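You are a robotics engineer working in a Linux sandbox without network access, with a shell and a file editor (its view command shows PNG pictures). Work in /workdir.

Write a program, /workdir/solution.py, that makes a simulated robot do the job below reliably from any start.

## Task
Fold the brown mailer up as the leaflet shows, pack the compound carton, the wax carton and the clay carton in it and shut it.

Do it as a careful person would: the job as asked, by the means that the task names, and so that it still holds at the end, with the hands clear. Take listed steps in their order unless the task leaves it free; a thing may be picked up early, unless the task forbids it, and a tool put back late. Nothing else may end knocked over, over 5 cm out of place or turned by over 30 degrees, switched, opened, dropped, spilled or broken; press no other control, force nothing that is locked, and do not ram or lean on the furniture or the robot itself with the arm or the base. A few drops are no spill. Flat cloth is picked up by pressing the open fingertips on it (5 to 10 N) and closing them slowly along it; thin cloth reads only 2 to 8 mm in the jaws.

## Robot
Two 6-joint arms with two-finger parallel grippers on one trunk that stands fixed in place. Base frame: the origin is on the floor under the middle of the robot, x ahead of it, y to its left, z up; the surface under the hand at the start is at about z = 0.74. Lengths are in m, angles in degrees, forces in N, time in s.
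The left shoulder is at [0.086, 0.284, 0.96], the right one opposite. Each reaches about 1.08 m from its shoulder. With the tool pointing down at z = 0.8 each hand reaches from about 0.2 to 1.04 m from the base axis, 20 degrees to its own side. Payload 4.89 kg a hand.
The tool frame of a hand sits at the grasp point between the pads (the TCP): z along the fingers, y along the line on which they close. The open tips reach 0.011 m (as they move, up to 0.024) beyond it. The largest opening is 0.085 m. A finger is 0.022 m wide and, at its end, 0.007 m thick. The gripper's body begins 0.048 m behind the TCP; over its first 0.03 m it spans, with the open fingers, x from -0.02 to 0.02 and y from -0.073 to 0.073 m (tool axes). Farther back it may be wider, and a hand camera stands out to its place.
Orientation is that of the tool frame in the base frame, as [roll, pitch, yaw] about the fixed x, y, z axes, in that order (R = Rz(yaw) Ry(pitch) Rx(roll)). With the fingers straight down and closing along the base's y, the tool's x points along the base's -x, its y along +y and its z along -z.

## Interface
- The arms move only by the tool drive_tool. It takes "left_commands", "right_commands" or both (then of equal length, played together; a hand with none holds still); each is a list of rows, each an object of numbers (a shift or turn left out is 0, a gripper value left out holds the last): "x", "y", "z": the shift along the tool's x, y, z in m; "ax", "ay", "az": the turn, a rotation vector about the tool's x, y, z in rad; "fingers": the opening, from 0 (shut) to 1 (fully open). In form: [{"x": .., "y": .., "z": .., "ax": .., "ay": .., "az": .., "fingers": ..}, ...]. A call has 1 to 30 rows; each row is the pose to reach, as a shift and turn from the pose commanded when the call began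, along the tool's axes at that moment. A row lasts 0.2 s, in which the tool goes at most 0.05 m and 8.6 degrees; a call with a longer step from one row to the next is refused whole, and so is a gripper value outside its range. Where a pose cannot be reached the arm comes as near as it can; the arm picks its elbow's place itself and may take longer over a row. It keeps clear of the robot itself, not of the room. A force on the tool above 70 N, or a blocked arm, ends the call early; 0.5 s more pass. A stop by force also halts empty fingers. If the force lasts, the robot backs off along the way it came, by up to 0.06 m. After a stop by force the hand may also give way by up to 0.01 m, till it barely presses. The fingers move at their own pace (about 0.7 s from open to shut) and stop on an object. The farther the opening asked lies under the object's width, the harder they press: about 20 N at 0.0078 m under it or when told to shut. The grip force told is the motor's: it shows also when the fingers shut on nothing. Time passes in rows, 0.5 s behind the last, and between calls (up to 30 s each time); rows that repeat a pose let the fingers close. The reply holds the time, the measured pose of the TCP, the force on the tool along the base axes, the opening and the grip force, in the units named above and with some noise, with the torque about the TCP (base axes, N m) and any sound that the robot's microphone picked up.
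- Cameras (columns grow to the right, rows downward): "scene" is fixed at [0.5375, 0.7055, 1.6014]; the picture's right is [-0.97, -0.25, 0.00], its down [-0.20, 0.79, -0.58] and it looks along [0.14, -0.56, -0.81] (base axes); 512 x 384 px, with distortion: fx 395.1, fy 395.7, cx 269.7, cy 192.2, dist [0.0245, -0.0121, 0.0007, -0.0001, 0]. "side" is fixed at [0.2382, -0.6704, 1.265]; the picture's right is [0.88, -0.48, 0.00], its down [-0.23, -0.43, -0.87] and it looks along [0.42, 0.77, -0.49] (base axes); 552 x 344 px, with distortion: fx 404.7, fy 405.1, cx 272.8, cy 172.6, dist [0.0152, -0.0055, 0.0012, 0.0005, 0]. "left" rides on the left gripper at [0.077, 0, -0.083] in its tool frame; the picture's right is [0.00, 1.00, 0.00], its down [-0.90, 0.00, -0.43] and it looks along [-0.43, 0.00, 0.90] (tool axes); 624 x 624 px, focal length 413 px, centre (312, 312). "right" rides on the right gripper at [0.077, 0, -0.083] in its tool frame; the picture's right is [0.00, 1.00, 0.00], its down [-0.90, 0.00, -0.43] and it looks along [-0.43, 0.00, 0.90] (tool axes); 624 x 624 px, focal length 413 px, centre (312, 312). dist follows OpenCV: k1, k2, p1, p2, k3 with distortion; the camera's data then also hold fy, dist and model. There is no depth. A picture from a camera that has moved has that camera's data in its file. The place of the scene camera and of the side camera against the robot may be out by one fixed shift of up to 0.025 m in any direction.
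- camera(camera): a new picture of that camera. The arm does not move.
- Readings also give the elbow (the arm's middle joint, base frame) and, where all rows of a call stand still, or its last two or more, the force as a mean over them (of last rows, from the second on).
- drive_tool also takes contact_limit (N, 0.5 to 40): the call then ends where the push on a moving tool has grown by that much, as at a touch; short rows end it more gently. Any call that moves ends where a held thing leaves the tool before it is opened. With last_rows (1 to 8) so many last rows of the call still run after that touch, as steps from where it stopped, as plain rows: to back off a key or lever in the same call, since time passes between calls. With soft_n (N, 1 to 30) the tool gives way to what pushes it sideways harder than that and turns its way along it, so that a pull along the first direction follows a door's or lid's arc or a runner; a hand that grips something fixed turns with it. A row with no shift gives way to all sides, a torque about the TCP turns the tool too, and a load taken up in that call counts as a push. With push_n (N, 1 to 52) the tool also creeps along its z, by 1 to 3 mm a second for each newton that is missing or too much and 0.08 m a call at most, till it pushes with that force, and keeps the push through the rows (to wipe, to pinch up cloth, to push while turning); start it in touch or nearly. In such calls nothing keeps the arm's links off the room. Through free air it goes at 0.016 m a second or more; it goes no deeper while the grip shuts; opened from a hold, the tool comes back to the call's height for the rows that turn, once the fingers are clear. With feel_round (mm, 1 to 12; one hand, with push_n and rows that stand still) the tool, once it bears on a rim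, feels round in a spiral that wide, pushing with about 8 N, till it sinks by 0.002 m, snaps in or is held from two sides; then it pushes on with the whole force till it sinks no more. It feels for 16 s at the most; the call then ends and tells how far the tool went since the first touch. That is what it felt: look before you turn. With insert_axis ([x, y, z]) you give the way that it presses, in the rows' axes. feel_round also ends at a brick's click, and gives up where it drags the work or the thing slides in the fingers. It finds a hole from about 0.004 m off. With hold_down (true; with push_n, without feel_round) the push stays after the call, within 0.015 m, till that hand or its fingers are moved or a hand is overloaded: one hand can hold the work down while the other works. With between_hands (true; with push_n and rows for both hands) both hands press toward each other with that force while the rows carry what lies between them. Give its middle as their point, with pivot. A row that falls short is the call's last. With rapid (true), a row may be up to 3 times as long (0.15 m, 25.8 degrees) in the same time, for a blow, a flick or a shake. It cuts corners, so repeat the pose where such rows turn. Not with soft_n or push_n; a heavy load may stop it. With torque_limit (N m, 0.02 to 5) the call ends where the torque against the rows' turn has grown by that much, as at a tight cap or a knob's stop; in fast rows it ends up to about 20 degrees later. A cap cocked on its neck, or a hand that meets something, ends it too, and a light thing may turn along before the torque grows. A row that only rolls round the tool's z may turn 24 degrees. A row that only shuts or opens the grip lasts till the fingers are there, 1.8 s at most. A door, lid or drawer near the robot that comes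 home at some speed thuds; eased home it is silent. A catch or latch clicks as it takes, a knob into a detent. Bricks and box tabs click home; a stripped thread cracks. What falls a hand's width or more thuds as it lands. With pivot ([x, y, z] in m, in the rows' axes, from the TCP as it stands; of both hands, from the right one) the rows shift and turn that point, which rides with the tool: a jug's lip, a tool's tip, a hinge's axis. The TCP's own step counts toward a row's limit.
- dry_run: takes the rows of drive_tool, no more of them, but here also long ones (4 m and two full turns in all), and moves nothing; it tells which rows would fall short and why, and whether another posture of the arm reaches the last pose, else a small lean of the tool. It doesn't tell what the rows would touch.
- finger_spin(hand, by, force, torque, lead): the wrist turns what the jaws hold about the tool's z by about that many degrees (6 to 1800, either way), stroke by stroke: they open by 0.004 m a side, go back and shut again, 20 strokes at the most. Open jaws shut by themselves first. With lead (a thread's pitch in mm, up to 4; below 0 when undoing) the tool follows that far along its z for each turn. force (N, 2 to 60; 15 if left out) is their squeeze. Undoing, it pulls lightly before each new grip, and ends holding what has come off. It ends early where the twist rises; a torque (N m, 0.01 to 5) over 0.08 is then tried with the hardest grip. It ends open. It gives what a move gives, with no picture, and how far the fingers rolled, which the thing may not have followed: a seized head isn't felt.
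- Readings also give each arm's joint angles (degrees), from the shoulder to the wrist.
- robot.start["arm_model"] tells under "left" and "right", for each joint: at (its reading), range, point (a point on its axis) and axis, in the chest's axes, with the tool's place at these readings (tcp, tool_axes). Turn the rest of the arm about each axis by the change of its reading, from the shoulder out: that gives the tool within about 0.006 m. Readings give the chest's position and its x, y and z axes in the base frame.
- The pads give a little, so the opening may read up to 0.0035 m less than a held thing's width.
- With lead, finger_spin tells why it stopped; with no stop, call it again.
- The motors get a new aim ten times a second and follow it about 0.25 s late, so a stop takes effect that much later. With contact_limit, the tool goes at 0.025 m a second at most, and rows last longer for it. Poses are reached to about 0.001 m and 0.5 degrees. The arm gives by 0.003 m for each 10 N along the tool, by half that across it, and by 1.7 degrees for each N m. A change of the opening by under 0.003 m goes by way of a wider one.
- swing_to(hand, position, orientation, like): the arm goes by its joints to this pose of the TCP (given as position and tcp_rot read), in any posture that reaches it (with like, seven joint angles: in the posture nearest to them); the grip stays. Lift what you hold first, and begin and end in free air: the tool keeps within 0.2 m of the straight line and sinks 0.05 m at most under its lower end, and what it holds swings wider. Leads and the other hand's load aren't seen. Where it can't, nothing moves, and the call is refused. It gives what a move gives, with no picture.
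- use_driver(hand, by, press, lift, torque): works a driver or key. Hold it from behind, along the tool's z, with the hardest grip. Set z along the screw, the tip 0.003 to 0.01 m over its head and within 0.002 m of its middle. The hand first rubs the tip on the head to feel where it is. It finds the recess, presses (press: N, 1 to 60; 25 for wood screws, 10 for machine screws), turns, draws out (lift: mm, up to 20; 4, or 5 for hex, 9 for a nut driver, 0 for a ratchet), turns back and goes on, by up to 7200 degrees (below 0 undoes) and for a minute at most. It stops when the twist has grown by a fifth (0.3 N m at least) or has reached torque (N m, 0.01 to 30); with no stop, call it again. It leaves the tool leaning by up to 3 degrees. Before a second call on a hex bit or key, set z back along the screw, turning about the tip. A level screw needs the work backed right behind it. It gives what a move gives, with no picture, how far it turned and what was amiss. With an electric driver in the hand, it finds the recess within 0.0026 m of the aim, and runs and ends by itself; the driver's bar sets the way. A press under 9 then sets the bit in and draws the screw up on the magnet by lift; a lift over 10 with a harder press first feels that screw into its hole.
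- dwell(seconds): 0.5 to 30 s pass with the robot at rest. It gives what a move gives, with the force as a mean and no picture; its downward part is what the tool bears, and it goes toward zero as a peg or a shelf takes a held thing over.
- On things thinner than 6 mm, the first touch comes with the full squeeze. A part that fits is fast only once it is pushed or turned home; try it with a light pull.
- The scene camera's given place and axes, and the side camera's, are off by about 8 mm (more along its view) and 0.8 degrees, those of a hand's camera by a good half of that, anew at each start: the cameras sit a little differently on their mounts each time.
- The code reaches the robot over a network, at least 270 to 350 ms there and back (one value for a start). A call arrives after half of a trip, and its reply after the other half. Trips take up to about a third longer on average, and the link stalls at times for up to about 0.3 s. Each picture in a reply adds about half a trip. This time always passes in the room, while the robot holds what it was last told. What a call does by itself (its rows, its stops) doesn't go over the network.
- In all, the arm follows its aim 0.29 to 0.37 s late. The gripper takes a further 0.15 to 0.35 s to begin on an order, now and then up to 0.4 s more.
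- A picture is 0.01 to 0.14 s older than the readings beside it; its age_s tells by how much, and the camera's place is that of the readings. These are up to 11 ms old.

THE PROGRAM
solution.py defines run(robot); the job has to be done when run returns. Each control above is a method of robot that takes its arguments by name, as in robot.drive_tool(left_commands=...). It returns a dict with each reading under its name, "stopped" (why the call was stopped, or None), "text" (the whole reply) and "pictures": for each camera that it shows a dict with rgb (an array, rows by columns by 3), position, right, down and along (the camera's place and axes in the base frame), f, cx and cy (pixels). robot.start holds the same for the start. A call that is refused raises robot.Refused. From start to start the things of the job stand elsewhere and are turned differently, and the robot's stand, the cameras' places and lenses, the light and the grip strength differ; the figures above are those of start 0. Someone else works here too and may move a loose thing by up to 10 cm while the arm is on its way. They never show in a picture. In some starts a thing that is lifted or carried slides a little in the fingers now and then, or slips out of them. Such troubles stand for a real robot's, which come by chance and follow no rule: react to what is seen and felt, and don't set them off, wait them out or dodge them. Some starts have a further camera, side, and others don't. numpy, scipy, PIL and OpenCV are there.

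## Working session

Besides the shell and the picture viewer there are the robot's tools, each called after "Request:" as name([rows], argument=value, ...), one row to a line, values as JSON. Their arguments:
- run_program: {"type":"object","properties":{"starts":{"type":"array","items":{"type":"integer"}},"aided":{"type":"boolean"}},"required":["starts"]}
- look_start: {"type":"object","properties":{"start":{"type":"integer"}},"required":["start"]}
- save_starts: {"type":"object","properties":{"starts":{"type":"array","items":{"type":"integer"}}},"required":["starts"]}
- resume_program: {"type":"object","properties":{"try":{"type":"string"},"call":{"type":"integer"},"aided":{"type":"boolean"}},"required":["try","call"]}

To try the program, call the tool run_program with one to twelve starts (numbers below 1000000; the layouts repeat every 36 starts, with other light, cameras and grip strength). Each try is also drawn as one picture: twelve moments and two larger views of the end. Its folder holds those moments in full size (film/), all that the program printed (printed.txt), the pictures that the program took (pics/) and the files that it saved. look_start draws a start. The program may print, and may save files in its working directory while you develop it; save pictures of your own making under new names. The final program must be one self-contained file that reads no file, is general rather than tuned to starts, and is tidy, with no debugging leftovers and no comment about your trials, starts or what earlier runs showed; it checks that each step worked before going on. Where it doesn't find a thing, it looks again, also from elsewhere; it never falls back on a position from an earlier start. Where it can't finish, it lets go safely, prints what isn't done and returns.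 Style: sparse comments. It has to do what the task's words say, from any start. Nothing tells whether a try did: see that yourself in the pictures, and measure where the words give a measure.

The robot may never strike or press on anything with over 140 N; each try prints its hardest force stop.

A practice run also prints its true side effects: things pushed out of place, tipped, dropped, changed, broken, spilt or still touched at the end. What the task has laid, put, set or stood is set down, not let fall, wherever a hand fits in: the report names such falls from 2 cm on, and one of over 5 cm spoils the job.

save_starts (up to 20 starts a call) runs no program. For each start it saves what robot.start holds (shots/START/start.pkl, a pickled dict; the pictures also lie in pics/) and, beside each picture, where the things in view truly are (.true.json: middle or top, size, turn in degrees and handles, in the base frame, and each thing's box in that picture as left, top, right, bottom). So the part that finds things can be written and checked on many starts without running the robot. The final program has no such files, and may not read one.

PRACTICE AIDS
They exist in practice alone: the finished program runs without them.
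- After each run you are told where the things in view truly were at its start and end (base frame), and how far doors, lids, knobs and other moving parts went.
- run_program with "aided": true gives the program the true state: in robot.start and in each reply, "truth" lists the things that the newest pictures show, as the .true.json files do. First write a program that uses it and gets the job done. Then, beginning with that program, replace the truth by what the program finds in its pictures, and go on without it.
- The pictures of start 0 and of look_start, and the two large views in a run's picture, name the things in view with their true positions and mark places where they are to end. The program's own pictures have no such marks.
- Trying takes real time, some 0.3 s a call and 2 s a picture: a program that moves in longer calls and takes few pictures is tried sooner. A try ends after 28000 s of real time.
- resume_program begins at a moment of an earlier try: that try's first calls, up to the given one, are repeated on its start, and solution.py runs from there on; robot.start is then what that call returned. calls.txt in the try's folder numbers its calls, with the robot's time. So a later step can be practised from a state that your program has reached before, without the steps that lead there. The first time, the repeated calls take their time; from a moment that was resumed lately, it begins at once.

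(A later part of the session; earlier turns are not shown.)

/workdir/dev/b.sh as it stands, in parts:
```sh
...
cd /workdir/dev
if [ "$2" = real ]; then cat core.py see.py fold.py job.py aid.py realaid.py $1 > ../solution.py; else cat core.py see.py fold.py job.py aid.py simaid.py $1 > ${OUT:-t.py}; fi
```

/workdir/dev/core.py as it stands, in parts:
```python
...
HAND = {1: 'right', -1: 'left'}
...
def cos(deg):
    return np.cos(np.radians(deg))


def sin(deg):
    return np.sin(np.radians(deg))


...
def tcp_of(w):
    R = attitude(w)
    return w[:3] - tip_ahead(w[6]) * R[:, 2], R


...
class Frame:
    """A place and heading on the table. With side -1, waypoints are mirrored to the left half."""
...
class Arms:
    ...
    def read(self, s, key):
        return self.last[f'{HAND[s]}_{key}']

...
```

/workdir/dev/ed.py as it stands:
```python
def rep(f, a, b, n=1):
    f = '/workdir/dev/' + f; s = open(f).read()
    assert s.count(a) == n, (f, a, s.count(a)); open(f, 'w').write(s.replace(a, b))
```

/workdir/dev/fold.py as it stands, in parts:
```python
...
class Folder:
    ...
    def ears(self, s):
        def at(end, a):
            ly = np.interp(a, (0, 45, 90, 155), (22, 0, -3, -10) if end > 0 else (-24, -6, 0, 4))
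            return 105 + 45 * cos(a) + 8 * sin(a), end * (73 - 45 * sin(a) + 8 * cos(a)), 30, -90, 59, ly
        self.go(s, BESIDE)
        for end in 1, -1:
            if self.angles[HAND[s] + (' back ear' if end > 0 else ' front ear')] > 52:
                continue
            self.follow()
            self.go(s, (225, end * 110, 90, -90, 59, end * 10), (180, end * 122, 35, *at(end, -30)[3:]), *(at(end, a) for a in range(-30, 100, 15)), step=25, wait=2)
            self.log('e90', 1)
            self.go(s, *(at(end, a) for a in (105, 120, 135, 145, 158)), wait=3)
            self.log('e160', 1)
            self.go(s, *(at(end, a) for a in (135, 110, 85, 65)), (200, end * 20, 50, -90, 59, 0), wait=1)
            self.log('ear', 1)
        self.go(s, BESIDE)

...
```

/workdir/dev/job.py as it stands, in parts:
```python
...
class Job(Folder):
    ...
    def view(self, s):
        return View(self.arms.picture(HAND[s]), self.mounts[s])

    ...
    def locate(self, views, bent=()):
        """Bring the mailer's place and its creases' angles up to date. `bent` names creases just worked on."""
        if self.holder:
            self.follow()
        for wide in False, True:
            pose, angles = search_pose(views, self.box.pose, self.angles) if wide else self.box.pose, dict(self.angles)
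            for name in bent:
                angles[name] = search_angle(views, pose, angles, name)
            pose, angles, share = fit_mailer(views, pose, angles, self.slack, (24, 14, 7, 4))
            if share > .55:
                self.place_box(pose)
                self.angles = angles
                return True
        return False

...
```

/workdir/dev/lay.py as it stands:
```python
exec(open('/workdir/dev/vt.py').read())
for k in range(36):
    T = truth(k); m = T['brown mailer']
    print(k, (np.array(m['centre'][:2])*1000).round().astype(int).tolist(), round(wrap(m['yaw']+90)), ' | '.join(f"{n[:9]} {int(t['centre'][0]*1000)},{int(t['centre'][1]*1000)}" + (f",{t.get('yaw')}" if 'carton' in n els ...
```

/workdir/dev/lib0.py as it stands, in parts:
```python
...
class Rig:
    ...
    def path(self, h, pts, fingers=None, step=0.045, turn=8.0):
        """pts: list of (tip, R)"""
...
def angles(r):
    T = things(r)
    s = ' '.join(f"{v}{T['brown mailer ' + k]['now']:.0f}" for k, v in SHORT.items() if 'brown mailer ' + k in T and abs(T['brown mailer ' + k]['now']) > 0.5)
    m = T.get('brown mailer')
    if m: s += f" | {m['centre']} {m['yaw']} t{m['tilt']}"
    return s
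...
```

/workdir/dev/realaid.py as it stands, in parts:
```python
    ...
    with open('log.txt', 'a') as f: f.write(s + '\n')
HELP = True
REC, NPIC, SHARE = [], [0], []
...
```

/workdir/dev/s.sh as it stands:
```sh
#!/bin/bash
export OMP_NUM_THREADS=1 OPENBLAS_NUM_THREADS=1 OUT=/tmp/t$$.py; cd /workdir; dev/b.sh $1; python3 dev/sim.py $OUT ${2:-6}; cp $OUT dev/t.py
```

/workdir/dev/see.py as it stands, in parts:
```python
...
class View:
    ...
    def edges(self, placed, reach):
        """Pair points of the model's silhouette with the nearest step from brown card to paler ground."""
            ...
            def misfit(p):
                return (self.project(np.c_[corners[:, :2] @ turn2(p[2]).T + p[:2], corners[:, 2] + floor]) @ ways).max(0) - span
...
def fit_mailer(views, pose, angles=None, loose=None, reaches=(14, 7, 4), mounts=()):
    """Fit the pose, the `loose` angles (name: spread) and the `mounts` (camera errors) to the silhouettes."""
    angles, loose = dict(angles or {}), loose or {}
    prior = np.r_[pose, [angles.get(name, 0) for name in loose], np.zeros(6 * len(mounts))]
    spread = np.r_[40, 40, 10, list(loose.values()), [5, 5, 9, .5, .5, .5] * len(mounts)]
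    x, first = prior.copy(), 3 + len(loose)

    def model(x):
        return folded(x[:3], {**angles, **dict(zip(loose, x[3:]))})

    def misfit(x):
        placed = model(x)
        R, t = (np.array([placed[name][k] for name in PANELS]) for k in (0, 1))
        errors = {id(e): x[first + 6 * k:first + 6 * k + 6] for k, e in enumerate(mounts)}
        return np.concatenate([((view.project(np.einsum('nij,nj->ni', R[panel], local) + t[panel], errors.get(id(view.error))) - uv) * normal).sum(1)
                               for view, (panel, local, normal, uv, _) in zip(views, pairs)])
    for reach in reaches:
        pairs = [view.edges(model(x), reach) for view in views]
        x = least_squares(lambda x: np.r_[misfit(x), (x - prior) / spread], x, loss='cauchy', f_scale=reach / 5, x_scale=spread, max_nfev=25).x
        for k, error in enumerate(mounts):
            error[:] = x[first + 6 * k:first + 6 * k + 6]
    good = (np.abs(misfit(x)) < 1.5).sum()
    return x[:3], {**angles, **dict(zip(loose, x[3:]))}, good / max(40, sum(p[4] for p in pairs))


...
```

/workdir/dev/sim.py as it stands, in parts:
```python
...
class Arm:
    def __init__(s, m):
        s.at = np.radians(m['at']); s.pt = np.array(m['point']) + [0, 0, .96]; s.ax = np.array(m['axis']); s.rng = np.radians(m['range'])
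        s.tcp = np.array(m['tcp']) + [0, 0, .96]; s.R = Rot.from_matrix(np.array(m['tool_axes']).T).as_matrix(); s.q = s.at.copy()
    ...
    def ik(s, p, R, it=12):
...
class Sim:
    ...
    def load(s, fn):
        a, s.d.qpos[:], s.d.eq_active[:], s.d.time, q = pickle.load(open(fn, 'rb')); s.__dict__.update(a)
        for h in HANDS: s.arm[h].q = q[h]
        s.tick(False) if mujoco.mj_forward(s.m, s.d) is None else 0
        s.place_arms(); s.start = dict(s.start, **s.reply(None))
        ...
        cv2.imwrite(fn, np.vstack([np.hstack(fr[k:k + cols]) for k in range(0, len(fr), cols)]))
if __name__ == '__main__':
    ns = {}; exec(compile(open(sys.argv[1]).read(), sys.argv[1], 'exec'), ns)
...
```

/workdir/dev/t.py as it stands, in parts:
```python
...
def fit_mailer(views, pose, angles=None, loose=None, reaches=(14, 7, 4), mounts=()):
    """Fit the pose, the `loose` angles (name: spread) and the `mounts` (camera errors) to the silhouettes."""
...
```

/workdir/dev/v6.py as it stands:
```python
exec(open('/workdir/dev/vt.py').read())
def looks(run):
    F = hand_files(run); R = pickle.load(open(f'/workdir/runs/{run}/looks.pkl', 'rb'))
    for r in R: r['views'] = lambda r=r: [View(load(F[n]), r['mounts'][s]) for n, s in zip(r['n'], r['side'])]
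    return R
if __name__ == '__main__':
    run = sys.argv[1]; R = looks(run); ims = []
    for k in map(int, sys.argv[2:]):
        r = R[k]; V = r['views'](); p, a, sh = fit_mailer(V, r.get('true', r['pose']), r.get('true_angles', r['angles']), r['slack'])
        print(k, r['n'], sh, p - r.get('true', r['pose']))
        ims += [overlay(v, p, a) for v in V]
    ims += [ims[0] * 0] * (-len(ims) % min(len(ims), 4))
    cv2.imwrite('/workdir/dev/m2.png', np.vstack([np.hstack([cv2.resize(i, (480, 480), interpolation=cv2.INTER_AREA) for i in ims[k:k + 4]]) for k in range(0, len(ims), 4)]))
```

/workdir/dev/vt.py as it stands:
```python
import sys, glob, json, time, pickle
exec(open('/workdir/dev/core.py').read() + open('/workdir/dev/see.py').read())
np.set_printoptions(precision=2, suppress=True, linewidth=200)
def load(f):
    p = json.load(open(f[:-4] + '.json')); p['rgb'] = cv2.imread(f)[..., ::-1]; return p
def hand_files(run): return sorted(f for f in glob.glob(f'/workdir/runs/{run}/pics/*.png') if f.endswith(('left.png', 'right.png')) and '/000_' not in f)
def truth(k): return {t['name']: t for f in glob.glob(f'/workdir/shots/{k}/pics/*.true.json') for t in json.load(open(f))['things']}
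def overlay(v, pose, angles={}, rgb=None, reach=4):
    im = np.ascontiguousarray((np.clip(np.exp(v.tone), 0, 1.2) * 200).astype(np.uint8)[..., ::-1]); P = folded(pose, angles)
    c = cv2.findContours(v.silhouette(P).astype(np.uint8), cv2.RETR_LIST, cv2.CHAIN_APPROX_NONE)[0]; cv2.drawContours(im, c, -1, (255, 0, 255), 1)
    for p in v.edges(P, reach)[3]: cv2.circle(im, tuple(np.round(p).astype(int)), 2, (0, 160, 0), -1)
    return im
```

```bash
cd /workdir; sed -n 80,215p dev/sim.py | cut -c1-220; python3 -c "
import pickle
s=pickle.load(open('shots/18/start.pkl','rb'))
print(s['arm_model']['right'])
"
```

```text
        for _ in range(it):
            t, Q, pts, axs = s.fk(q)
            e = np.r_[p - t, cv2.Rodrigues(R @ Q.T)[0].ravel()]
            if np.abs(e).max() < 2e-4: break
            J = np.vstack([np.cross(axs, t - pts).T, axs.T])
            d = np.linalg.solve(J.T @ J + 1e-4 * np.eye(7), J.T @ e)
            q = np.clip(q + d * min(1, .3 / np.abs(d).max()), s.rng[:, 0], s.rng[:, 1])
        s.q = q; s.pts = pts
        return np.linalg.norm(e[:3]) + .1 * np.linalg.norm(e[3:])

def segdist(a, b, c, d):
    u = np.linspace(0, 1, 9)[:, None]
    return np.linalg.norm((a + (b - a) * u)[:, None] - (c + (d - c) * u)[None], axis=2).min()
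class Refused(Exception): pass
ENV = ([0, 11, 17, 25, 36, 51, 68, 90, 130, 180], np.array([0, .23, .29, .3, .27, .245, .22, .195, .185, .185]) / 210)
def rest_of(m): return np.maximum(0, .6 * (m - 14) - 4)
class Sim:
    Refused = Refused
    def __init__(s, start, pose=None, edge=None):
        S = pickle.load(open(f'/workdir/shots/{start}/start.pkl', 'rb'))
        TT = {t['name']: t for t in json.load(open(f'/workdir/shots/{start}/pics/000_scene.true.json'))['things']}
        m = TT['brown mailer']; c, yaw = (m['centre'], m['yaw']) if pose is None else (pose[:2], pose[2])
        assets, card, ex = card_xml(c, yaw)
        hs = [hand_xml(h) for h in HANDS]
        s.cartons = [n for n in TT if 'carton' in n]
        if pose is not None:
            for n, (X, Y) in zip(sorted(s.cartons), ((-.13, -.42), (-.1, .42), (-.02, -.44))): TT[n]['centre'] = [c[0] + X, c[1] + Y]; TT[n]['yaw'] = 90
        cart = ''.join(f'<body name="{n}" pos="{t["centre"][0]} {t["centre"][1]} {.74+t["size"][2]/2}" euler="0 0 {t["yaw"]}"><freejoint/><geom type="box" size="{t["size"][0]/2} {t["size"][1]/2} {t["size"][2]/2}" mass=".
        edge = edge or 0.42
        xml = f'''<mujoco><option timestep=".002" cone="elliptic" impratio="10" integrator="implicitfast"/>
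<default><geom solref=".005 1" solimp=".95 .99 .001"/>
<default class="card"><geom density="160" contype="1" conaffinity="7" friction="{MU_CARD}" rgba=".75 .6 .4 1"/></default>
<default class="hand"><geom contype="2" conaffinity="5" friction=".5" density="500" rgba=".25 .25 .25 1"/><default class="pad"><geom friction="{MU_PAD}" priority="1" rgba=".5 .5 .5 1"/></default></default>
<default class="f"><joint axis="1 0 0" armature=".002" damping=".1"/></default></default>
<asset>{assets}</asset><worldbody><geom name="table" type="box" pos="{edge+.4} 0 .69" size=".4 1 .05" contype="4" conaffinity="7" friction=".4" rgba=".8 .82 .82 1"/>
{card}{hs[0][0]}{hs[1][0]}{cart}</worldbody><equality>{hs[0][1]}{hs[1][1]}
<joint name="rightO" joint1="right inner wall" polycoef="1.5708 0 0 0 0" active="false"/><joint name="rightT" joint1="right wall top" polycoef="1.5708 0 0 0 0" active="false"/><joint name="rightI" joint1="right outer wal
<joint name="leftO" joint1="left inner wall" polycoef="1.5708 0 0 0 0" active="false"/><joint name="leftT" joint1="left wall top" polycoef="1.5708 0 0 0 0" active="false"/><joint name="leftI" joint1="left outer wall" pol
<contact>{ex}</contact><actuator>''' + ''.join(f'<position name="{h}" joint="{h}as" kp="25" kv="1" forcerange="-2.3 2.3"/>' for h in HANDS) + '</actuator></mujoco>'
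        s.m = m = mujoco.MjModel.from_xml_string(xml); s.d = d = mujoco.MjData(m)
        s.names = [n for n in P if n != 'base']
        s.jid = np.array([m.joint(n).id for n in s.names]); s.qa = m.jnt_qposadr[s.jid]; s.w = np.array([P[n][4] for n in s.names], float)
        s.mx = np.full(len(s.names), 5.)
        s.arm = {h: Arm(S['arm_model'][h]) for h in HANDS}; s.S = S
        s.cmd, s.fing, s.fcur, s.hold, s.F, s.bid = {}, {}, {}, {}, {}, {}
        for h in HANDS:
            p = np.array(S[h + '_position']); R = Rot.from_euler('xyz', S[h + '_tcp_rot'], degrees=True)
            d.joint(h).qpos[:] = np.r_[p, R.as_quat(scalar_first=True)]
            s.cmd[h] = (p, R.as_matrix()); s.fing[h] = s.fcur[h] = 1.; s.hold[h] = None; s.F[h] = np.zeros(3); s.bid[h] = m.body(h).id
            a = m.joint(h).dofadr[0]; m.dof_damping[a:a + 3] = 110; m.dof_damping[a + 3:a + 6] = 1.2
        s.touched = {}; s.frames = []; s.sound = []; s.warned = {}; s.ncall = 0; s.fmax = 0; s.rng = np.random.default_rng(start); s.Tq = {}
        mujoco.mj_forward(m, d); s.tick(); s.start = s.reply(None); s.start['arm_model'] = S['arm_model']; s.start['pictures'] = S['pictures']
    def warn(s, k, msg):
        if s.d.time - s.warned.get(k, -9) > float(os.environ.get("GAP", 1.5)): print(f'      !! {s.d.time:.1f}', msg)
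        s.warned[k] = s.d.time
    def tick(s, arms=True):
        """0.02 s"""
        m, d = s.m, s.d
        th = np.degrees(d.qpos[s.qa]); s.mx = np.maximum(s.mx, th); r = rest_of(s.mx)
        fl = np.clip(s.mx / 25, 0, 1) * .02 / 210; m.dof_frictionloss[m.jnt_dofadr[s.jid]] = fl * s.w; m.jnt_stiffness[s.jid] = (np.interp(s.mx, *ENV) - fl) * s.w / np.radians(s.mx - r); m.qpos_spring[s.qa] = np.radians(
        for i, h in enumerate(HANDS):
            s.fcur[h] += np.clip(s.fing[h] - s.fcur[h], -.03, .03)
            w = s.fcur[h] * .0854 - (.008 if s.fing[h] == 0 else 0)
            d.ctrl[i] = np.arcsin(.037 / .0575) - np.arcsin((w / 2 - .0056) / .0575)
        for k in range(5):
            for h in HANDS:
                b = s.bid[h]; p, R = s.cmd[h]
                u = np.r_[p[:2] - (.06, .42 if h == 'left' else -.42), 0]; p = p + u / np.linalg.norm(u) * 1.2e-4 * s.F[h][2]
                F = 3000 * (p - d.xpos[b]); tq = 34 * cv2.Rodrigues(R @ d.xmat[b].reshape(3, 3).T)[0].ravel()
                d.xfrc_applied[b, :3] = F; d.xfrc_applied[b, 3:] = tq
            mujoco.mj_step(m, d, 2)
        Fs = {h: np.zeros(3) for h in HANDS}; f6 = np.zeros(6)
        root = m.body_rootid[m.geom_bodyid]; g = d.contact.geom
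        if d.ncon:
            for h in HANDS:
                for i in np.nonzero((root[g] == s.bid[h]).any(1))[0]:
                    mujoco.mj_contactForce(m, d, i, f6); f = d.contact.frame[i].reshape(3, 3).T @ f6[:3]
                    k = int(root[g[i, 1]] == s.bid[h]); Fs[h] += f if k else -f
                    if m.geom_bodyid[g[i, k]] == s.bid[h] and f6[0] > .3: s.warn(h + 'body', f'{h} hand body geom {g[i,k]-m.body_geomadr[s.bid[h]]} touches {m.geom(g[i,1-k]).name} {f6[0]:.1f}N')
                    if f6[0] > float(os.environ.get('TRACE', 1e9)) and not s.hold[h]: s.warn(h + 'tr', f'{h} geom {g[i,k]} {m.body(m.geom_bodyid[g[i,k]]).name} on {m.geom(g[i,1-k]).name} {f6[0]:.0f}N at {(d.body("base").
                    if f6[0] > .15: s.touched.setdefault(h[0] + ('' if m.geom(g[i, k]).name else '*') + ':' + (m.geom(g[i, 1 - k]).name or m.body(m.geom_bodyid[g[i, 1 - k]]).name), []).append(f6[0])
                    if m.geom(g[i, 1 - k]).name == 'table' and not m.geom(g[i, k]).name and f6[0] > .3: s.warn(h + 'tab', f'{h} knuckle on table')
            for i in np.nonzero((m.body_mocapid[m.geom_bodyid[g]] >= 0).any(1))[0]:
                s.warn('link', 'arm link touches ' + ' '.join(m.body(m.geom_bodyid[x]).name for x in g[i]))
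        for h in HANDS:
            s.F[h] = .5 * s.F[h] + .5 * Fs[h]; s.fmax = max(s.fmax, np.linalg.norm(s.F[h]))
            if s.hold[h]:
                n, ax = s.hold[h]; s.cmd[h] = (s.cmd[h][0] + ax * np.clip((n + s.F[h] @ ax) * .001, -.02, .02) * .02, s.cmd[h][1])
        for n, sg in (('right', 1), ('left', -1)):
            if not d.eq_active[m.equality(n + 'O').id]:
                tip = s.local(n + ' inner wall', (263.3 * sg, 0))
                if abs(tip[0] * sg - 101.3) < 2.5 and tip[2] < 4.5:
                    for k in 'OTI': d.eq_active[m.equality(n + k).id] = 1
                    s.sound += ['click'] * 2
        if arms and round(d.time / .02) % 5 == 0: s.place_arms()
    def local(s, n, xy):
        d = s.d; b = d.body(n); p = b.xpos + b.xmat.reshape(3, 3) @ np.r_[xy, 0] / 1000; B = d.body('base')
        return B.xmat.reshape(3, 3).T @ (p - B.xpos) * 1000
    def place_arms(s):
        segs = {}
        for h in HANDS:
            A = s.arm[h]; e = A.ik(*s.cmd[h]); p = A.pts
            if e > .003: s.warn(h + 'reach', f'{h} out of reach {e:.3f} q={np.degrees(A.q).round()}')
            elif abs(np.sin(A.q[5])) < .25: s.warn(h + 'sing', f'{h} near wrist singularity q={np.degrees(A.q).round()}')
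            pc, Rc = s.cmd[h]; w = pc - .242 * Rc[:, 2]
            L = [(w, p[5]), (p[5], p[4]), (p[4], p[3])]
            segs[h] = [(a, b, .05) for a, b in L] + [(w, pc - .09 * Rc[:, 2], .04), (pc + Rc @ [0, .055, -.065], pc + Rc @ [0, -.055, -.065], .018), (pc + Rc @ [.085, 0, -.095], pc + Rc @ [-.05, 0, -.09], .022), (pc + .0
            for k, (a, b) in enumerate(L):
                i = s.m.body(f'{h}L{k}').mocapid[0]; s.d.mocap_pos[i] = (a + b) / 2
                q = np.zeros(4); mujoco.mju_quatZ2Vec(q, b - a); s.d.mocap_quat[i] = q
        dm, i, j = min((segdist(a, b, c, e) - r - t, i, j) for i, (a, b, r) in enumerate(segs['left']) for j, (c, e, t) in enumerate(segs['right']))
        if dm < .02: s.warn('arms', f'arms within {dm*1000:.0f} mm (parts {i},{j})')
    def pose(s, h):
        b = s.d.body(h); return b.xpos.copy(), b.xmat.reshape(3, 3).copy()
    def truth(s):
        out = []; d = s.d
        for n in ['base'] + s.cartons:
            b = d.body(n); R = b.xmat.reshape(3, 3)
            out.append(dict(name='brown mailer' if n == 'base' else n, centre=b.xpos.round(3).tolist(), yaw=float(np.round(np.degrees(np.arctan2(R[1, 0], R[0, 0])), 0)), tilt=int(np.degrees(np.arccos(min(1, R[2, 2]))))))
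        return out + [dict(name='brown mailer ' + n, now=float(np.degrees(d.qpos[a]))) for n, a in zip(s.names, s.qa)]
    def reply(s, stopped, mean=None):
        r = dict(stopped=stopped, text='', time_s=round(s.d.time, 1), truth=s.truth(), pictures={})
        for h in HANDS:
            p, R = s.pose(h)
            r[h + '_position'] = p.round(4).tolist(); r[h + '_tcp_rot'] = Rot.from_matrix(R).as_euler('xyz', degrees=True).round(1).tolist()
            r[h + '_wrist_force'] = (s.F[h] + s.rng.normal(0, .2, 3)).round(1).tolist()
            if mean: r[h + '_mean force'] = s.F[h].round(2).tolist()
            r[h + '_finger_gap'] = max(0, float(2 * (.0056 + .0575 * np.sin(np.arcsin(.037 / .0575) - s.d.joint(h + 'as').qpos[0]))))
            r[h + '_joint angles'] = np.degrees(s.arm[h].q).round(1).tolist()
        if s.sound: r['heard'] = ', '.join(s.sound); s.sound = []
        return r
    def idle(s, t):
        for _ in range(int(t / .02)): s.tick()
    def dwell(s, seconds):
        s.idle(min(seconds, 2)); return s.reply(None, True)
    def drive_tool(s, left_commands=None, right_commands=None, contact_limit=None, push_n=None, insert_axis=None, hold_down=False, last_rows=None):
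{'at': [-11.67, -10.31, 0.0, 120.53, 110.23, 89.99, -11.69], 'range': [[-170.0, 170.0], [-95.0, 112.0], [0.0, 0.0], [2.0, 164.0], [-66.0, 273.0], [-170.0, 170.0], [-175.0, 175.0]], 'point': [[0.06, -0.42, 0.0], [0.0879, -0.2849, 0.0], [0.0879, -0.2849, 0.0], [-0.013, -0.3978, 0.4181], [0.3472, -0.4721, 0.2826], [0.3729, -0.3478, 0.2826], [0.4708, -0.368, 0.1826]], 'axis': [[0.0, 0.0, 1.0], [0.2022, 0.9793, 0.0], [0.0, 0.0, 0.0], [0.2022, 0.9793, 0.0], [-0.2022, -0.9793, 0.0], [-0.9793, 0.2022, -0.0001], [0.0001, 0.0001, -1.0]], 'slides': [False, False, False, False, False, False, False], 'tcp': [0.4708, -0.368, 0.0406], 'tool_axes': [[-1.0, -0.0003, -0.0001], [-0.0003, 1.0, 0.0001], [0.0001, 0.0001, -1.0]]}
```

```bash
cd /workdir; python3 dev/lay.py | cut -c1-260 | head -40; tail -5 runs/026_start18/log.txt | cut -c1-200
```

```text
0 [684, 206] -91 clay cart 598,-316,24.0 | compound  627,454,76.0 | wax carto 751,-222,104.0
1 [690, -90] 60 clay cart 619,-287,-49.0 | compound  654,454,-15.0 | wax carto 495,-266,172.0
2 [705, -48] 78 clay cart 495,-241,105.0 | compound  523,362,143.0 | wax carto 509,-462,-153.0
3 [632, -86] 29 clay cart 527,-376,79.0 | compound  603,296,-81.0 | wax carto 625,-474,-140.0
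4 [693, -68] -67 clay cart 752,-539,157.0 | compound  624,202,-68.0 | wax carto 500,-334,115.0
5 [728, -20] 30 clay cart 901,-307,-129.0 | compound  707,380,28.0 | wax carto 657,-345,-92.0
6 [666, 9] -2 clay cart 819,-308,-60.0 | compound  612,415,87.0 | wax carto 636,-318,-4.0
7 [634, 78] 19 clay cart 769,-259,127.0 | compound  624,458,42.0 | wax carto 525,-354,42.0
8 [698, -32] -68 clay cart 675,-433,124.0 | compound  573,153,168.0 | wax carto 519,-308,48.0
9 [687, -185] 43 clay cart 643,-518,159.0 | compound  579,354,23.0 | wax carto 570,-406,45.0
10 [592, 161] -37 clay cart 728,-181,174.0 | compound  600,527,-10.0 | wax carto 562,-305,-109.0
11 [645, -86] 92 clay cart 701,-342,17.0 | compound  518,414,104.0 | wax carto 464,-309,-45.0
12 [604, -67] -12 clay cart 686,-353,117.0 | compound  623,365,-143.0 | wax carto 920,-307,-116.0
13 [588, -179] -28 clay cart 597,-513,57.0 | compound  586,220,-164.0 | wax carto 494,-539,-22.0
14 [687, -14] -65 clay cart 597,-370,22.0 | compound  573,329,23.0 | wax carto 712,-452,-23.0
15 [692, -12] 22 clay cart 766,-479,136.0 | compound  729,348,178.0 | wax carto 743,-354,-9.0
16 [635, -1] 22 clay cart 594,-362,-13.0 | compound  604,421,-133.0 | wax carto 530,-264,-55.0
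17 [678, -142] 72 clay cart 712,-474,117.0 | compound  603,451,49.0 | wax carto 518,-364,94.0
18 [530, -46] 10 clay cart 503,-478,-179.0 | compound  514,343,11.0 | wax carto 534,-369,12.0
19 [736, -145] 58 clay cart 528,-351,43.0 | compound  526,237,33.0 | wax carto 831,-396,119.0
20 [684, -87] 43 clay cart 536,-303,-175.0 | compound  673,332,150.0 | wax carto 598,-481,-11.0
21 [687, -14] -28 clay cart 749,-303,-143.0 | compound  564,419,174.0 | wax carto 636,-302,-155.0
22 [618, -138] -18 clay cart 652,-505,177.0 | compound  592,225,58.0 | wax carto 488,-469,163.0
23 [707, -86] 97 clay cart 736,-472,153.0 | compound  671,324,16.0 | wax carto 591,-465,58.0
24 [674, -26] -7 clay cart 763,-356,162.0 | compound  665,366,-30.0 | wax carto 658,-358,81.0
25 [629, -203] 102 clay cart 571,-457,-137.0 | compound  525,279,79.0 | wax carto 528,-599,-177.0
26 [720, 121] 48 clay cart 517,-54,127.0 | compound  611,509,-151.0 | wax carto 520,-278,33.0
27 [643, -234] 43 clay cart 722,-519,-141.0 | compound  524,325,126.0 | wax carto 566,-477,-58.0
28 [723, -122] 80 clay cart 697,-527,-49.0 | compound  530,204,109.0 | wax carto 596,-359,-129.0
29 [761, -182] -33 clay cart 893,-515,176.0 | compound  758,112,-125.0 | wax carto 729,-515,98.0
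30 [660, -120] -21 clay cart 885,-414,-157.0 | compound  556,151,122.0 | wax carto 712,-517,-123.0
31 [686, -14] -5 clay cart 788,-420,65.0 | compound  577,313,167.0 | wax carto 805,-256,79.0
32 [663, -42] -4 clay cart 827,-293,174.0 | compound  757,351,-55.0 | wax carto 542,-486,155.0
33 [651, 25] -99 clay cart 559,-457,79.0 | compound  512,359,129.0 | wax carto 474,-377,93.0
34 [618, 15] -36 clay cart 795,-350,-85.0 | compound  673,444,-98.0 | wax carto 661,-301,106.0
35 [563, -83] 18 clay cart 578,-422,-138.0 | compound  554,309,-134.0 | wax carto 468,-363,102.0
  317 hold     r(46 -5 6.0) f(-7.1 1.5 39.8) |  | off [1. 1.] -0
  319 LOOK [21] [0.79] 0.1s prior [-0.8 -1.   0.2] err [-0.6 -0.9  0.2]  
  327 e90      l(-114 28 29.7) f(-0.9 0.4 0.3) | B91 lbe87 | off [ 1. -0.] -0
  331 e160     l(-66 50 30.0) f(-0.5 -0.5 0.8) | B71 lbe151 | off [ 2. -0.] -0
  333 ear      l(-201 20 49.2) f(0.1 0.4 0.5) | lbe82 | off [ 2. -0.] -0
```

```bash
cd /workdir/dev; cat > rk.py <<'E'
import pickle,sys
sys.argv=['x']
src=open('sim.py').read()
exec(src[:src.index('class Refused')])
exec(open('core.py').read())
S=pickle.load(open('/workdir/shots/18/start.pkl','rb'))
def elbow(box,s,pts):
    A=Arm(S['arm_model'][HAND[s]]); A.rng[3,1]=np.radians(178); out=[]
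    a=box(s,170,-50,250,0,15)
    for p in pts:
        b=box(s,*p)
        for k in np.linspace(0,1,12):
            t,R=tcp_of(a+(b-a)*k); A.ik(t/1000,R,30)
        a=b; out.append(np.degrees(A.q[[3,4,5]]).round().astype(int).tolist())
    return out
if __name__=='__main__':
  for xc in 533,545,557:
    box=Frame((xc,0),-90,740)
    for l0,l45,pre in (-24,-6,(180,-122,35)),(-15,-6,(180,-122,35)),(-12,-4,(175,-112,35)),(-8,-3,(175,-112,35)):
        def at(end,a):
            ly=np.interp(a,(0,45,90,155),(l0,l45,0,4))
            return 105 + 45 * cos(a) + 8 * sin(a), end * (73 - 45 * sin(a) + 8 * cos(a)), 30, -90, 59, ly
        print(xc,l0,elbow(box,1,[(235,-20,160,-30,35),(225,-110,90,-90,59,-10),(*pre,-90,59,l0),at(-1,-30),at(-1,-15),at(-1,0),at(-1,30)]))
E
python3 rk.py
```

```text
533 -24 [[125, 121, 56], [149, 128, 36], [161, 198, 27], [155, 221, 27], [154, 217, 27], [152, 214, 27], [144, 177, 30]]
533 -15 [[125, 121, 56], [149, 128, 36], [157, 171, 31], [152, 192, 29], [151, 188, 29], [149, 186, 29], [143, 169, 31]]
533 -12 [[125, 121, 56], [149, 128, 36], [153, 166, 31], [151, 183, 30], [150, 179, 30], [148, 177, 30], [141, 163, 31]]
533 -8 [[125, 121, 56], [149, 128, 36], [151, 157, 33], [149, 172, 31], [147, 169, 31], [146, 167, 31], [140, 158, 32]]
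545 -24 [[123, 121, 56], [148, 129, 35], [159, 198, 26], [153, 219, 27], [152, 215, 27], [150, 212, 27], [142, 176, 30]]
545 -15 [[123, 121, 56], [148, 129, 35], [155, 172, 30], [150, 191, 29], [149, 187, 29], [148, 185, 29], [141, 168, 31]]
545 -12 [[123, 121, 56], [148, 129, 35], [151, 166, 31], [149, 182, 30], [148, 179, 30], [146, 177, 30], [139, 162, 31]]
545 -8 [[123, 121, 56], [148, 129, 35], [149, 157, 33], [147, 171, 31], [146, 168, 31], [144, 166, 31], [138, 158, 32]]
557 -24 [[122, 121, 56], [146, 131, 35], [157, 198, 26], [151, 218, 27], [150, 214, 27], [148, 211, 27], [140, 175, 30]]
557 -15 [[122, 121, 56], [146, 131, 35], [153, 172, 30], [149, 190, 29], [147, 186, 29], [146, 184, 29], [139, 167, 31]]
557 -12 [[122, 121, 56], [146, 131, 35], [150, 166, 31], [147, 181, 30], [146, 178, 30], [144, 176, 30], [137, 162, 31]]
557 -8 [[122, 121, 56], [146, 131, 35], [147, 157, 32], [145, 170, 31], [144, 167, 31], [142, 166, 31], [136, 157, 32]]
```

```bash
cd /workdir/dev; cat > /tmp/e.py <<'E'
import sys; sys.path.insert(0,'/workdir/dev')
from ed import rep
rep('fold.py', "(-24, -6, 0, 4))", "(-13, -5, 0, 4))")
rep('fold.py', "(180, end * 122, 35,", "(177, end * 117, 35,")
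rep('see.py', """    for reach in reaches:
        pairs = [view.edges(model(x), reach) for view in views]
        x = least_squares(lambda x: np.r_[misfit(x), (x - prior) / spread], x, loss='cauchy', f_scale=reach / 5, x_scale=spread, max_nfev=25).x
""", """
    def softened(x, scale):
        off = misfit(x)
        return np.r_[np.sign(off) * scale * np.sqrt(np.log1p((off / scale) ** 2)), (x - prior) / spread]
    for reach in reaches:
        pairs = [view.edges(model(x), reach) for view in views]
        x = least_squares(softened, x, x_scale=spread, max_nfev=25, args=(reach / 5,)).x
""")
rep('job.py', "                self.angles = angles\n", "                self.angles.update({name: angles[name] for name in bent})\n")
rep('realaid.py', "HELP = True", "HELP = False")
rep('sim.py', "s.rng = np.radians(m['range'])", "s.rng = np.radians(m['range']); s.rng[3, 1] = np.radians(156)")
E
python3 /tmp/e.py; cat vt.py; (MU_CARD=0.4 EDGE=0.36 ./s.sh nil.py 18 > /tmp/s18.txt 2>&1; grep -E '!!|EXC|Not done|ear|e90|e160|pressed' /tmp/s18.txt | cut -c1-200 | tail -50)
```

```text
import sys, glob, json, time, pickle
exec(open('/workdir/dev/core.py').read() + open('/workdir/dev/see.py').read())
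np.set_printoptions(precision=2, suppress=True, linewidth=200)
def load(f):
    p = json.load(open(f[:-4] + '.json')); p['rgb'] = cv2.imread(f)[..., ::-1]; return p
def hand_files(run): return sorted(f for f in glob.glob(f'/workdir/runs/{run}/pics/*.png') if f.endswith(('left.png', 'right.png')) and '/000_' not in f)
def truth(k): return {t['name']: t for f in glob.glob(f'/workdir/shots/{k}/pics/*.true.json') for t in json.load(open(f))['things']}
def overlay(v, pose, angles={}, rgb=None, reach=4):
    im = np.ascontiguousarray((np.clip(np.exp(v.tone), 0, 1.2) * 200).astype(np.uint8)[..., ::-1]); P = folded(pose, angles)
    c = cv2.findContours(v.silhouette(P).astype(np.uint8), cv2.RETR_LIST, cv2.CHAIN_APPROX_NONE)[0]; cv2.drawContours(im, c, -1, (255, 0, 255), 1)
    for p in v.edges(P, reach)[3]: cv2.circle(im, tuple(np.round(p).astype(int)), 2, (0, 160, 0), -1)
    return im
   48 pressed  l(-124 34 3.6) f(-1.9 -2.0 16.8) r(125 18 3.6) f(1.1 -2.8 16.4) |  | off [0. 0.] 0  T r:waxcarton=10 r:rightouterwall=15 l:leftouterwall=17
  180 e90      r(113 28 30.1) f(1.5 0.4 0.0) | B92 rbe87 | off [-1. -2.] -1  T r*:rightbackear=12 l*:lid=1 r:rightbackear=5
  181 e160     r(67 48 30.2) f(1.0 -1.1 0.6) | B66 rbe152 | off [-1. -2.] -1  T r:rightbackear=2 r*:rightbackear=2
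  183 ear      r(200 20 49.9) f(0.0 0.0 0.0) | rbe87 | off [-1. -2.] -1  T r*:rightbackear=2 r:rightbackear=1
  188 e90      r(113 -28 30.1) f(1.5 -0.4 0.1) | F92 rfe86 | off [-1.  1.] 0  T r*:rightfrontear=11 l*:frontwall=1 r:rightfrontear=6
  190 e160     r(67 -48 30.3) f(1.1 1.3 0.5) | F70 rfe151 rbe86 | off [-1.  0.] 0  T r:rightfrontear=3 r*:rightfrontear=2
  191 ear      r(200 -20 50.0) f(0.0 0.0 0.0) | rfe86 | off [-1.  0.] 0  T r*:rightfrontear=2 r:rightfrontear=1
  218 e90      l(-113 28 30.0) f(-1.3 0.4 0.0) | F72 B92 rfe85 lbe88 | off [-0.  0.] 0  T l*:leftbackear=2 l:leftbackear=2
  220 e160     l(-66 48 30.1) f(-1.1 -1.1 0.6) | B69 lbe149 | off [-0.  0.] 0  T l:leftbackear=2 l*:leftbackear=2
  221 ear      l(-200 20 49.9) f(0.0 0.0 -0.0) | lbe85 | off [-0.  0.] 0  T l:leftbackear=1
  226 e90      l(-113 -28 30.0) f(-1.3 -0.4 0.1) | F92 lfe88 rbe85 | off [-0.  0.] 0  T l*:leftfrontear=2 l:leftfrontear=2
  228 e160     l(-67 -48 30.2) f(-1.0 1.3 0.4) | F71 lfe151 | off [1. 0.] 0  T l:leftfrontear=3 l*:leftfrontear=2
  229 ear      l(-200 -20 50.0) f(0.0 0.0 0.0) | lfe87 | off [1. 0.] 0  T l*:leftfrontear=2 l:leftfrontear=1
  313 ears     l(-113 0 80.4) f(0.0 0.0 0.4) g85.5 | F74 lfe85 rfe86 rT0 | off [0. 0.] 0  T l:leftbackear=3 l:leftfrontear=1
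  315 drawn    l(-99 1 72.9) f(1.3 -4.3 24.0) g49.5 | F88 B84 lfe106 lbe102 | off [0. 1.] 0  T l:leftfrontear=8 l:leftbackear=19
  318 ears     l(-113 0 76.0) f(-0.3 0.4 0.9) g85.5 | F85 B83 lfe85 lbe83 rI32 | off [0. 1.] 0  T l:leftfrontear=5 l:leftbackear=14
  320 drawn    l(-101 1 71.5) f(-1.4 -0.8 11.2) g63.5 | F92 B92 Lid-4 lfe109 rfe89 lbe106 rbe89 | off [0. 1.] 0  T l:leftbackear=8 l:leftfrontear=6 l*:lid=1
  322 hold     l(-101 1 70.9) f(0.0 0.8 25.0) g64.5 | lfe108 lbe105 | off [0. 2.] 0  T l:leftfrontear=13 l*:lid=1 l:leftbackear=13
  327 o90      r(139 -10 81.6) f(0.8 -0.0 0.4) g64.3 | Lid-3 rfe90 rbe90 lO42 rO81 rT3 rI36 | off [0. 0.] 0  T l:leftfrontear=13 l*:lid=0 l:leftbackear=12 r*:rightinnerwall=0 r:rightinnerwall=1
  331 r90      r(86 -10 61.8) f(5.4 -0.3 5.3) g63.8 | lbe104 rO85 rT11 rI89 | off [0. 0.] 0  T l:leftfrontear=13 l*:lid=0 l:leftbackear=12 r:rightinnerwall=3 r:rightouterwall=3
  333 r130     r(87 -10 39.4) f(2.1 0.0 4.6) g51.2 | rI121 | off [0. 0.] 0  T l:leftfrontear=14 l*:lid=1 l:leftbackear=12 r:rightouterwall=4 r:rightinnerwall=2
  334 r160     r(96 -10 30.1) f(-3.1 0.2 1.2) g27.8 | lfe107 lbe103 rO90 rT12 rI144 rW-2 | off [0. 0.] 0  T l:leftfrontear=13 l*:lid=0 l:leftbackear=13 r:rightouterwall=9 r:rightinnerwall=10
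  335 r180     r(104 -10 28.3) f(-3.9 0.3 -1.7) g12.5 | lfe106 lbe102 rO91 rT35 rI139 | off [ 1. -0.] 0  T l:leftfrontear=13 l*:lid=0 l:leftbackear=13 r:rightouterwall=3 r:rightinnerwall=5
  341 down     r(105 -9 15.5) f(2.2 0.4 5.0) g10.0 | F91 B90 Lid0 lfe88 lbe87 rT42 lI30 rI136 rW0 | off [1. 0.] 0  T l:leftfrontear=11 l*:lid=1 l:leftbackear=12 r:rightouterwall=6 r:rightinnerwall=3 l
      !! 341.5 right hand body geom 1 touches right wall top 3.8N
  344 pushed   r(104 -7 5.5) f(6.1 -6.3 52.0) g11.1 | F86 B88 lfe87 lbe85 rO90 rT91 rI89 | off [-1.  1.] 0 heard=click, click  T r:rightouterwall=10 r:rightinnerwall=3 r*:rightwalltop=22
  354 r90      l(-84 -10 60.9) f(-0.6 0.0 2.6) g62.4 | lfe90 lbe90 lO90 lT13 lI85 | off [0. 0.] 0  T l:leftinnerwall=2 r:rightouterwall=2 r*:rightwalltop=7 r:rightinnerwall=2
      !! 363.9 left hand body geom 1 touches left wall top 2.8N
  366 pushed   l(-103 -7 5.5) f(-6.1 -6.4 52.0) g10.9 | lO90 lT91 lI89 | off [1. 1.] 0 heard=click, click  T l:leftouterwall=9 l:leftinnerwall=3 l*:leftwalltop=20
  567 pressed  l(0 -52 72.8) f(-2.0 -1.6 9.0) |  | off [0. 0.] 0  T l:lid=4
```

```bash
cd /workdir/dev; cat > v7.py <<'E'
exec(open('/workdir/dev/v6.py').read().split("if __name__")[0])
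for run in sys.argv[1:]:
    R = looks(run); out = []
    for k, r in enumerate(R):
        if 'true' not in r: continue
        V = r['views']()
        A = dict(r['angles'])
        for n in A:
            if abs(A[n] - r['true_angles'][n]) > 12 and n in r['bent']: A[n] = r['angles'][n]
        p, a, sh = fit_mailer(V, r['pose'], A, r['slack'], (24, 14, 7, 4))
        e = p - r['true']
        out.append(f"{k}:{sh:.2f}" + (f"{e.round(1)}" if np.abs(e[:2]).max() > 3 or abs(e[2]) > 1.5 else ''))
    print(run, ' '.join(out))
E
python3 v7.py 026_start18 026_start33 026_start29 026_start5 026_start10 026_start14
```

```text
026_start18 0:0.96 1:0.90 2:0.75 3:0.61 4:0.72 5:0.63 6:0.64 7:0.67 8:0.67 9:0.35 10:0.82 11:0.85 12:0.78
026_start33 0:0.05[-18.8  -8.1  19.6] 1:0.06[-18.4  -7.9  19.2] 2:0.05[-37.1   1.1  17.5] 3:0.05[-38.2  -8.3  17.3] 4:0.94 5:0.96 6:0.97 7:0.96 8:0.90 9:0.76 10:0.74 11:0.86 12:0.69 13:0.72 14:0.82 15:0.82 16:0.40
026_start29 0:0.86 1:0.76 2:0.73 3:0.88 4:0.75 5:0.83 6:0.92 7:0.79 8:0.78 9:0.92 10:0.92 11:0.43 12:0.85 13:0.87 14:0.82 15:0.89 16:0.91 17:0.72 18:0.85 19:0.85 20:0.63 21:0.93 22:0.95 23:1.00 24:1.00 25:1.00 26:1.00 27:1.00 28:0.97 29:0.96 30:0.99 31:0.97 32:0.91 33:0.96 34:0.99 35:0.96 36:1.00
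026_start5 0:0.90 1:0.91 2:0.92 3:0.89 4:0.76 5:0.76 6:0.87 7:0.74 8:0.76 9:0.87 10:0.87 11:0.46 12:0.49[-7.5 -0.9  2.3] 13:0.90 14:0.87 15:0.92 16:0.94 17:0.75 18:0.85 19:0.88 20:0.62 21:0.96 22:0.96 23:1.00 24:1.00 25:1.00 26:1.00 27:1.00 28:0.97 29:0.92 30:1.00 31:0.96 32:0.97 33:0.96 34:1.00 35:0.96 36:0.99
026_start10 0:0.91 1:0.93 2:0.91 3:0.92 4:0.80 5:0.84 6:0.88 7:0.72 8:0.72 9:0.91 10:0.89 11:0.42 12:0.91 13:0.89 14:0.86 15:0.93 16:0.97 17:0.78 18:0.90 19:0.90 20:0.65 21:0.92 22:0.95 23:1.00 24:1.00 25:1.00 26:1.00 27:1.00 28:0.98 29:0.91 30:1.00 31:0.97 32:0.88 33:0.96 34:1.00 35:0.94 36:0.99
026_start14 0:0.04[-37.9  -6.   17.1] 1:0.93 2:0.91 3:0.91 4:0.91 5:0.90 6:0.77 7:0.84 8:0.92 9:0.77 10:0.80 11:0.87 12:0.89 13:0.43 14:0.89 15:0.88 16:0.84 17:0.89 18:0.89 19:0.76 20:0.91 21:0.95 22:0.70 23:0.95 24:0.94 25:0.99 26:0.99 27:1.00 28:1.00 29:1.00 30:0.98 31:0.96 32:1.00 33:0.98 34:0.95 35:0.96 36:0.99 37:0.96 38:1.00
```

```bash
cd /workdir/dev; python3 v6.py 026_start18 2 3 5 7; grep LOOK ../runs/026_start18/log.txt | cut -c1-160
```

```text
2 [11] 0.7647058823529411 [-0.67 -0.98  0.05]
3 [12] 0.6157894736842106 [-1.01  0.25  0.34]
5 [14] 0.6324324324324324 [-0.9   0.43  0.3 ]
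7 [16] 0.6666666666666666 [-1.48 -0.85  0.28]
   88 LOOK [8, 9] [0.96] 0.0s prior [-19.6   2.5  -3.4] err [ 0.5 -0.5  0.1]  
   92 LOOK [10] [0.9] 0.0s prior [ 0.5 -0.5  0.1] err [ 0.2 -0.7  0.1]  
  104 LOOK [11] [0.75] 0.0s prior [ 0.  -0.7  0.1] err [ 0.8 -0.7  0. ]  
  143 LOOK [12] [0.6] 0.1s prior [ 0.5 -0.5  0. ] err [-0.2 -0.9  0.3] {'F': (81, 82)} 
  151 LOOK [13] [0.72] 0.1s prior [-0.2 -0.9  0.3] err [ 0.1 -1.   0.3]  
  163 LOOK [14] [0.63] 0.1s prior [-1.3 -0.2  0.3] err [-0.4 -0.9  0.3]  
  191 LOOK [15] [0.65] 0.2s prior [ 0.4 -0.8 -0.7] err [ 0.3 -0.6 -0.3] {'B': (14, 14)} 
  239 LOOK [16] [0.67] 0.2s prior [0.1 1.1 0.7] err [ 0.8 -1.5  0.3] {'B': (79, 78)} 
  250 LOOK [17] [0.67] 0.2s prior [ 0.8 -1.5  0.3] err [ 1.4 -1.4  0.3] {'B': (79, 146)} 
  265 LOOK [18] [0.35, 0.12] 1.1s prior [ 1.2 -1.4  0.3] err [ 1.2 -1.4  0.3] {'B': (146, 78)} BAD
  295 LOOK [19] [0.82] 0.2s prior [0.7 0.1 0. ] err [ 0.3 -1.1  0.3] {'rfe': (79, 81), 'rbe': (80, 80)} 
  303 LOOK [20] [0.85] 0.1s prior [ 0.3 -1.1  0.3] err [-0.9 -0.9  0.2]  
  319 LOOK [21] [0.79] 0.1s prior [-0.8 -1.   0.2] err [-0.6 -0.9  0.2]  
```

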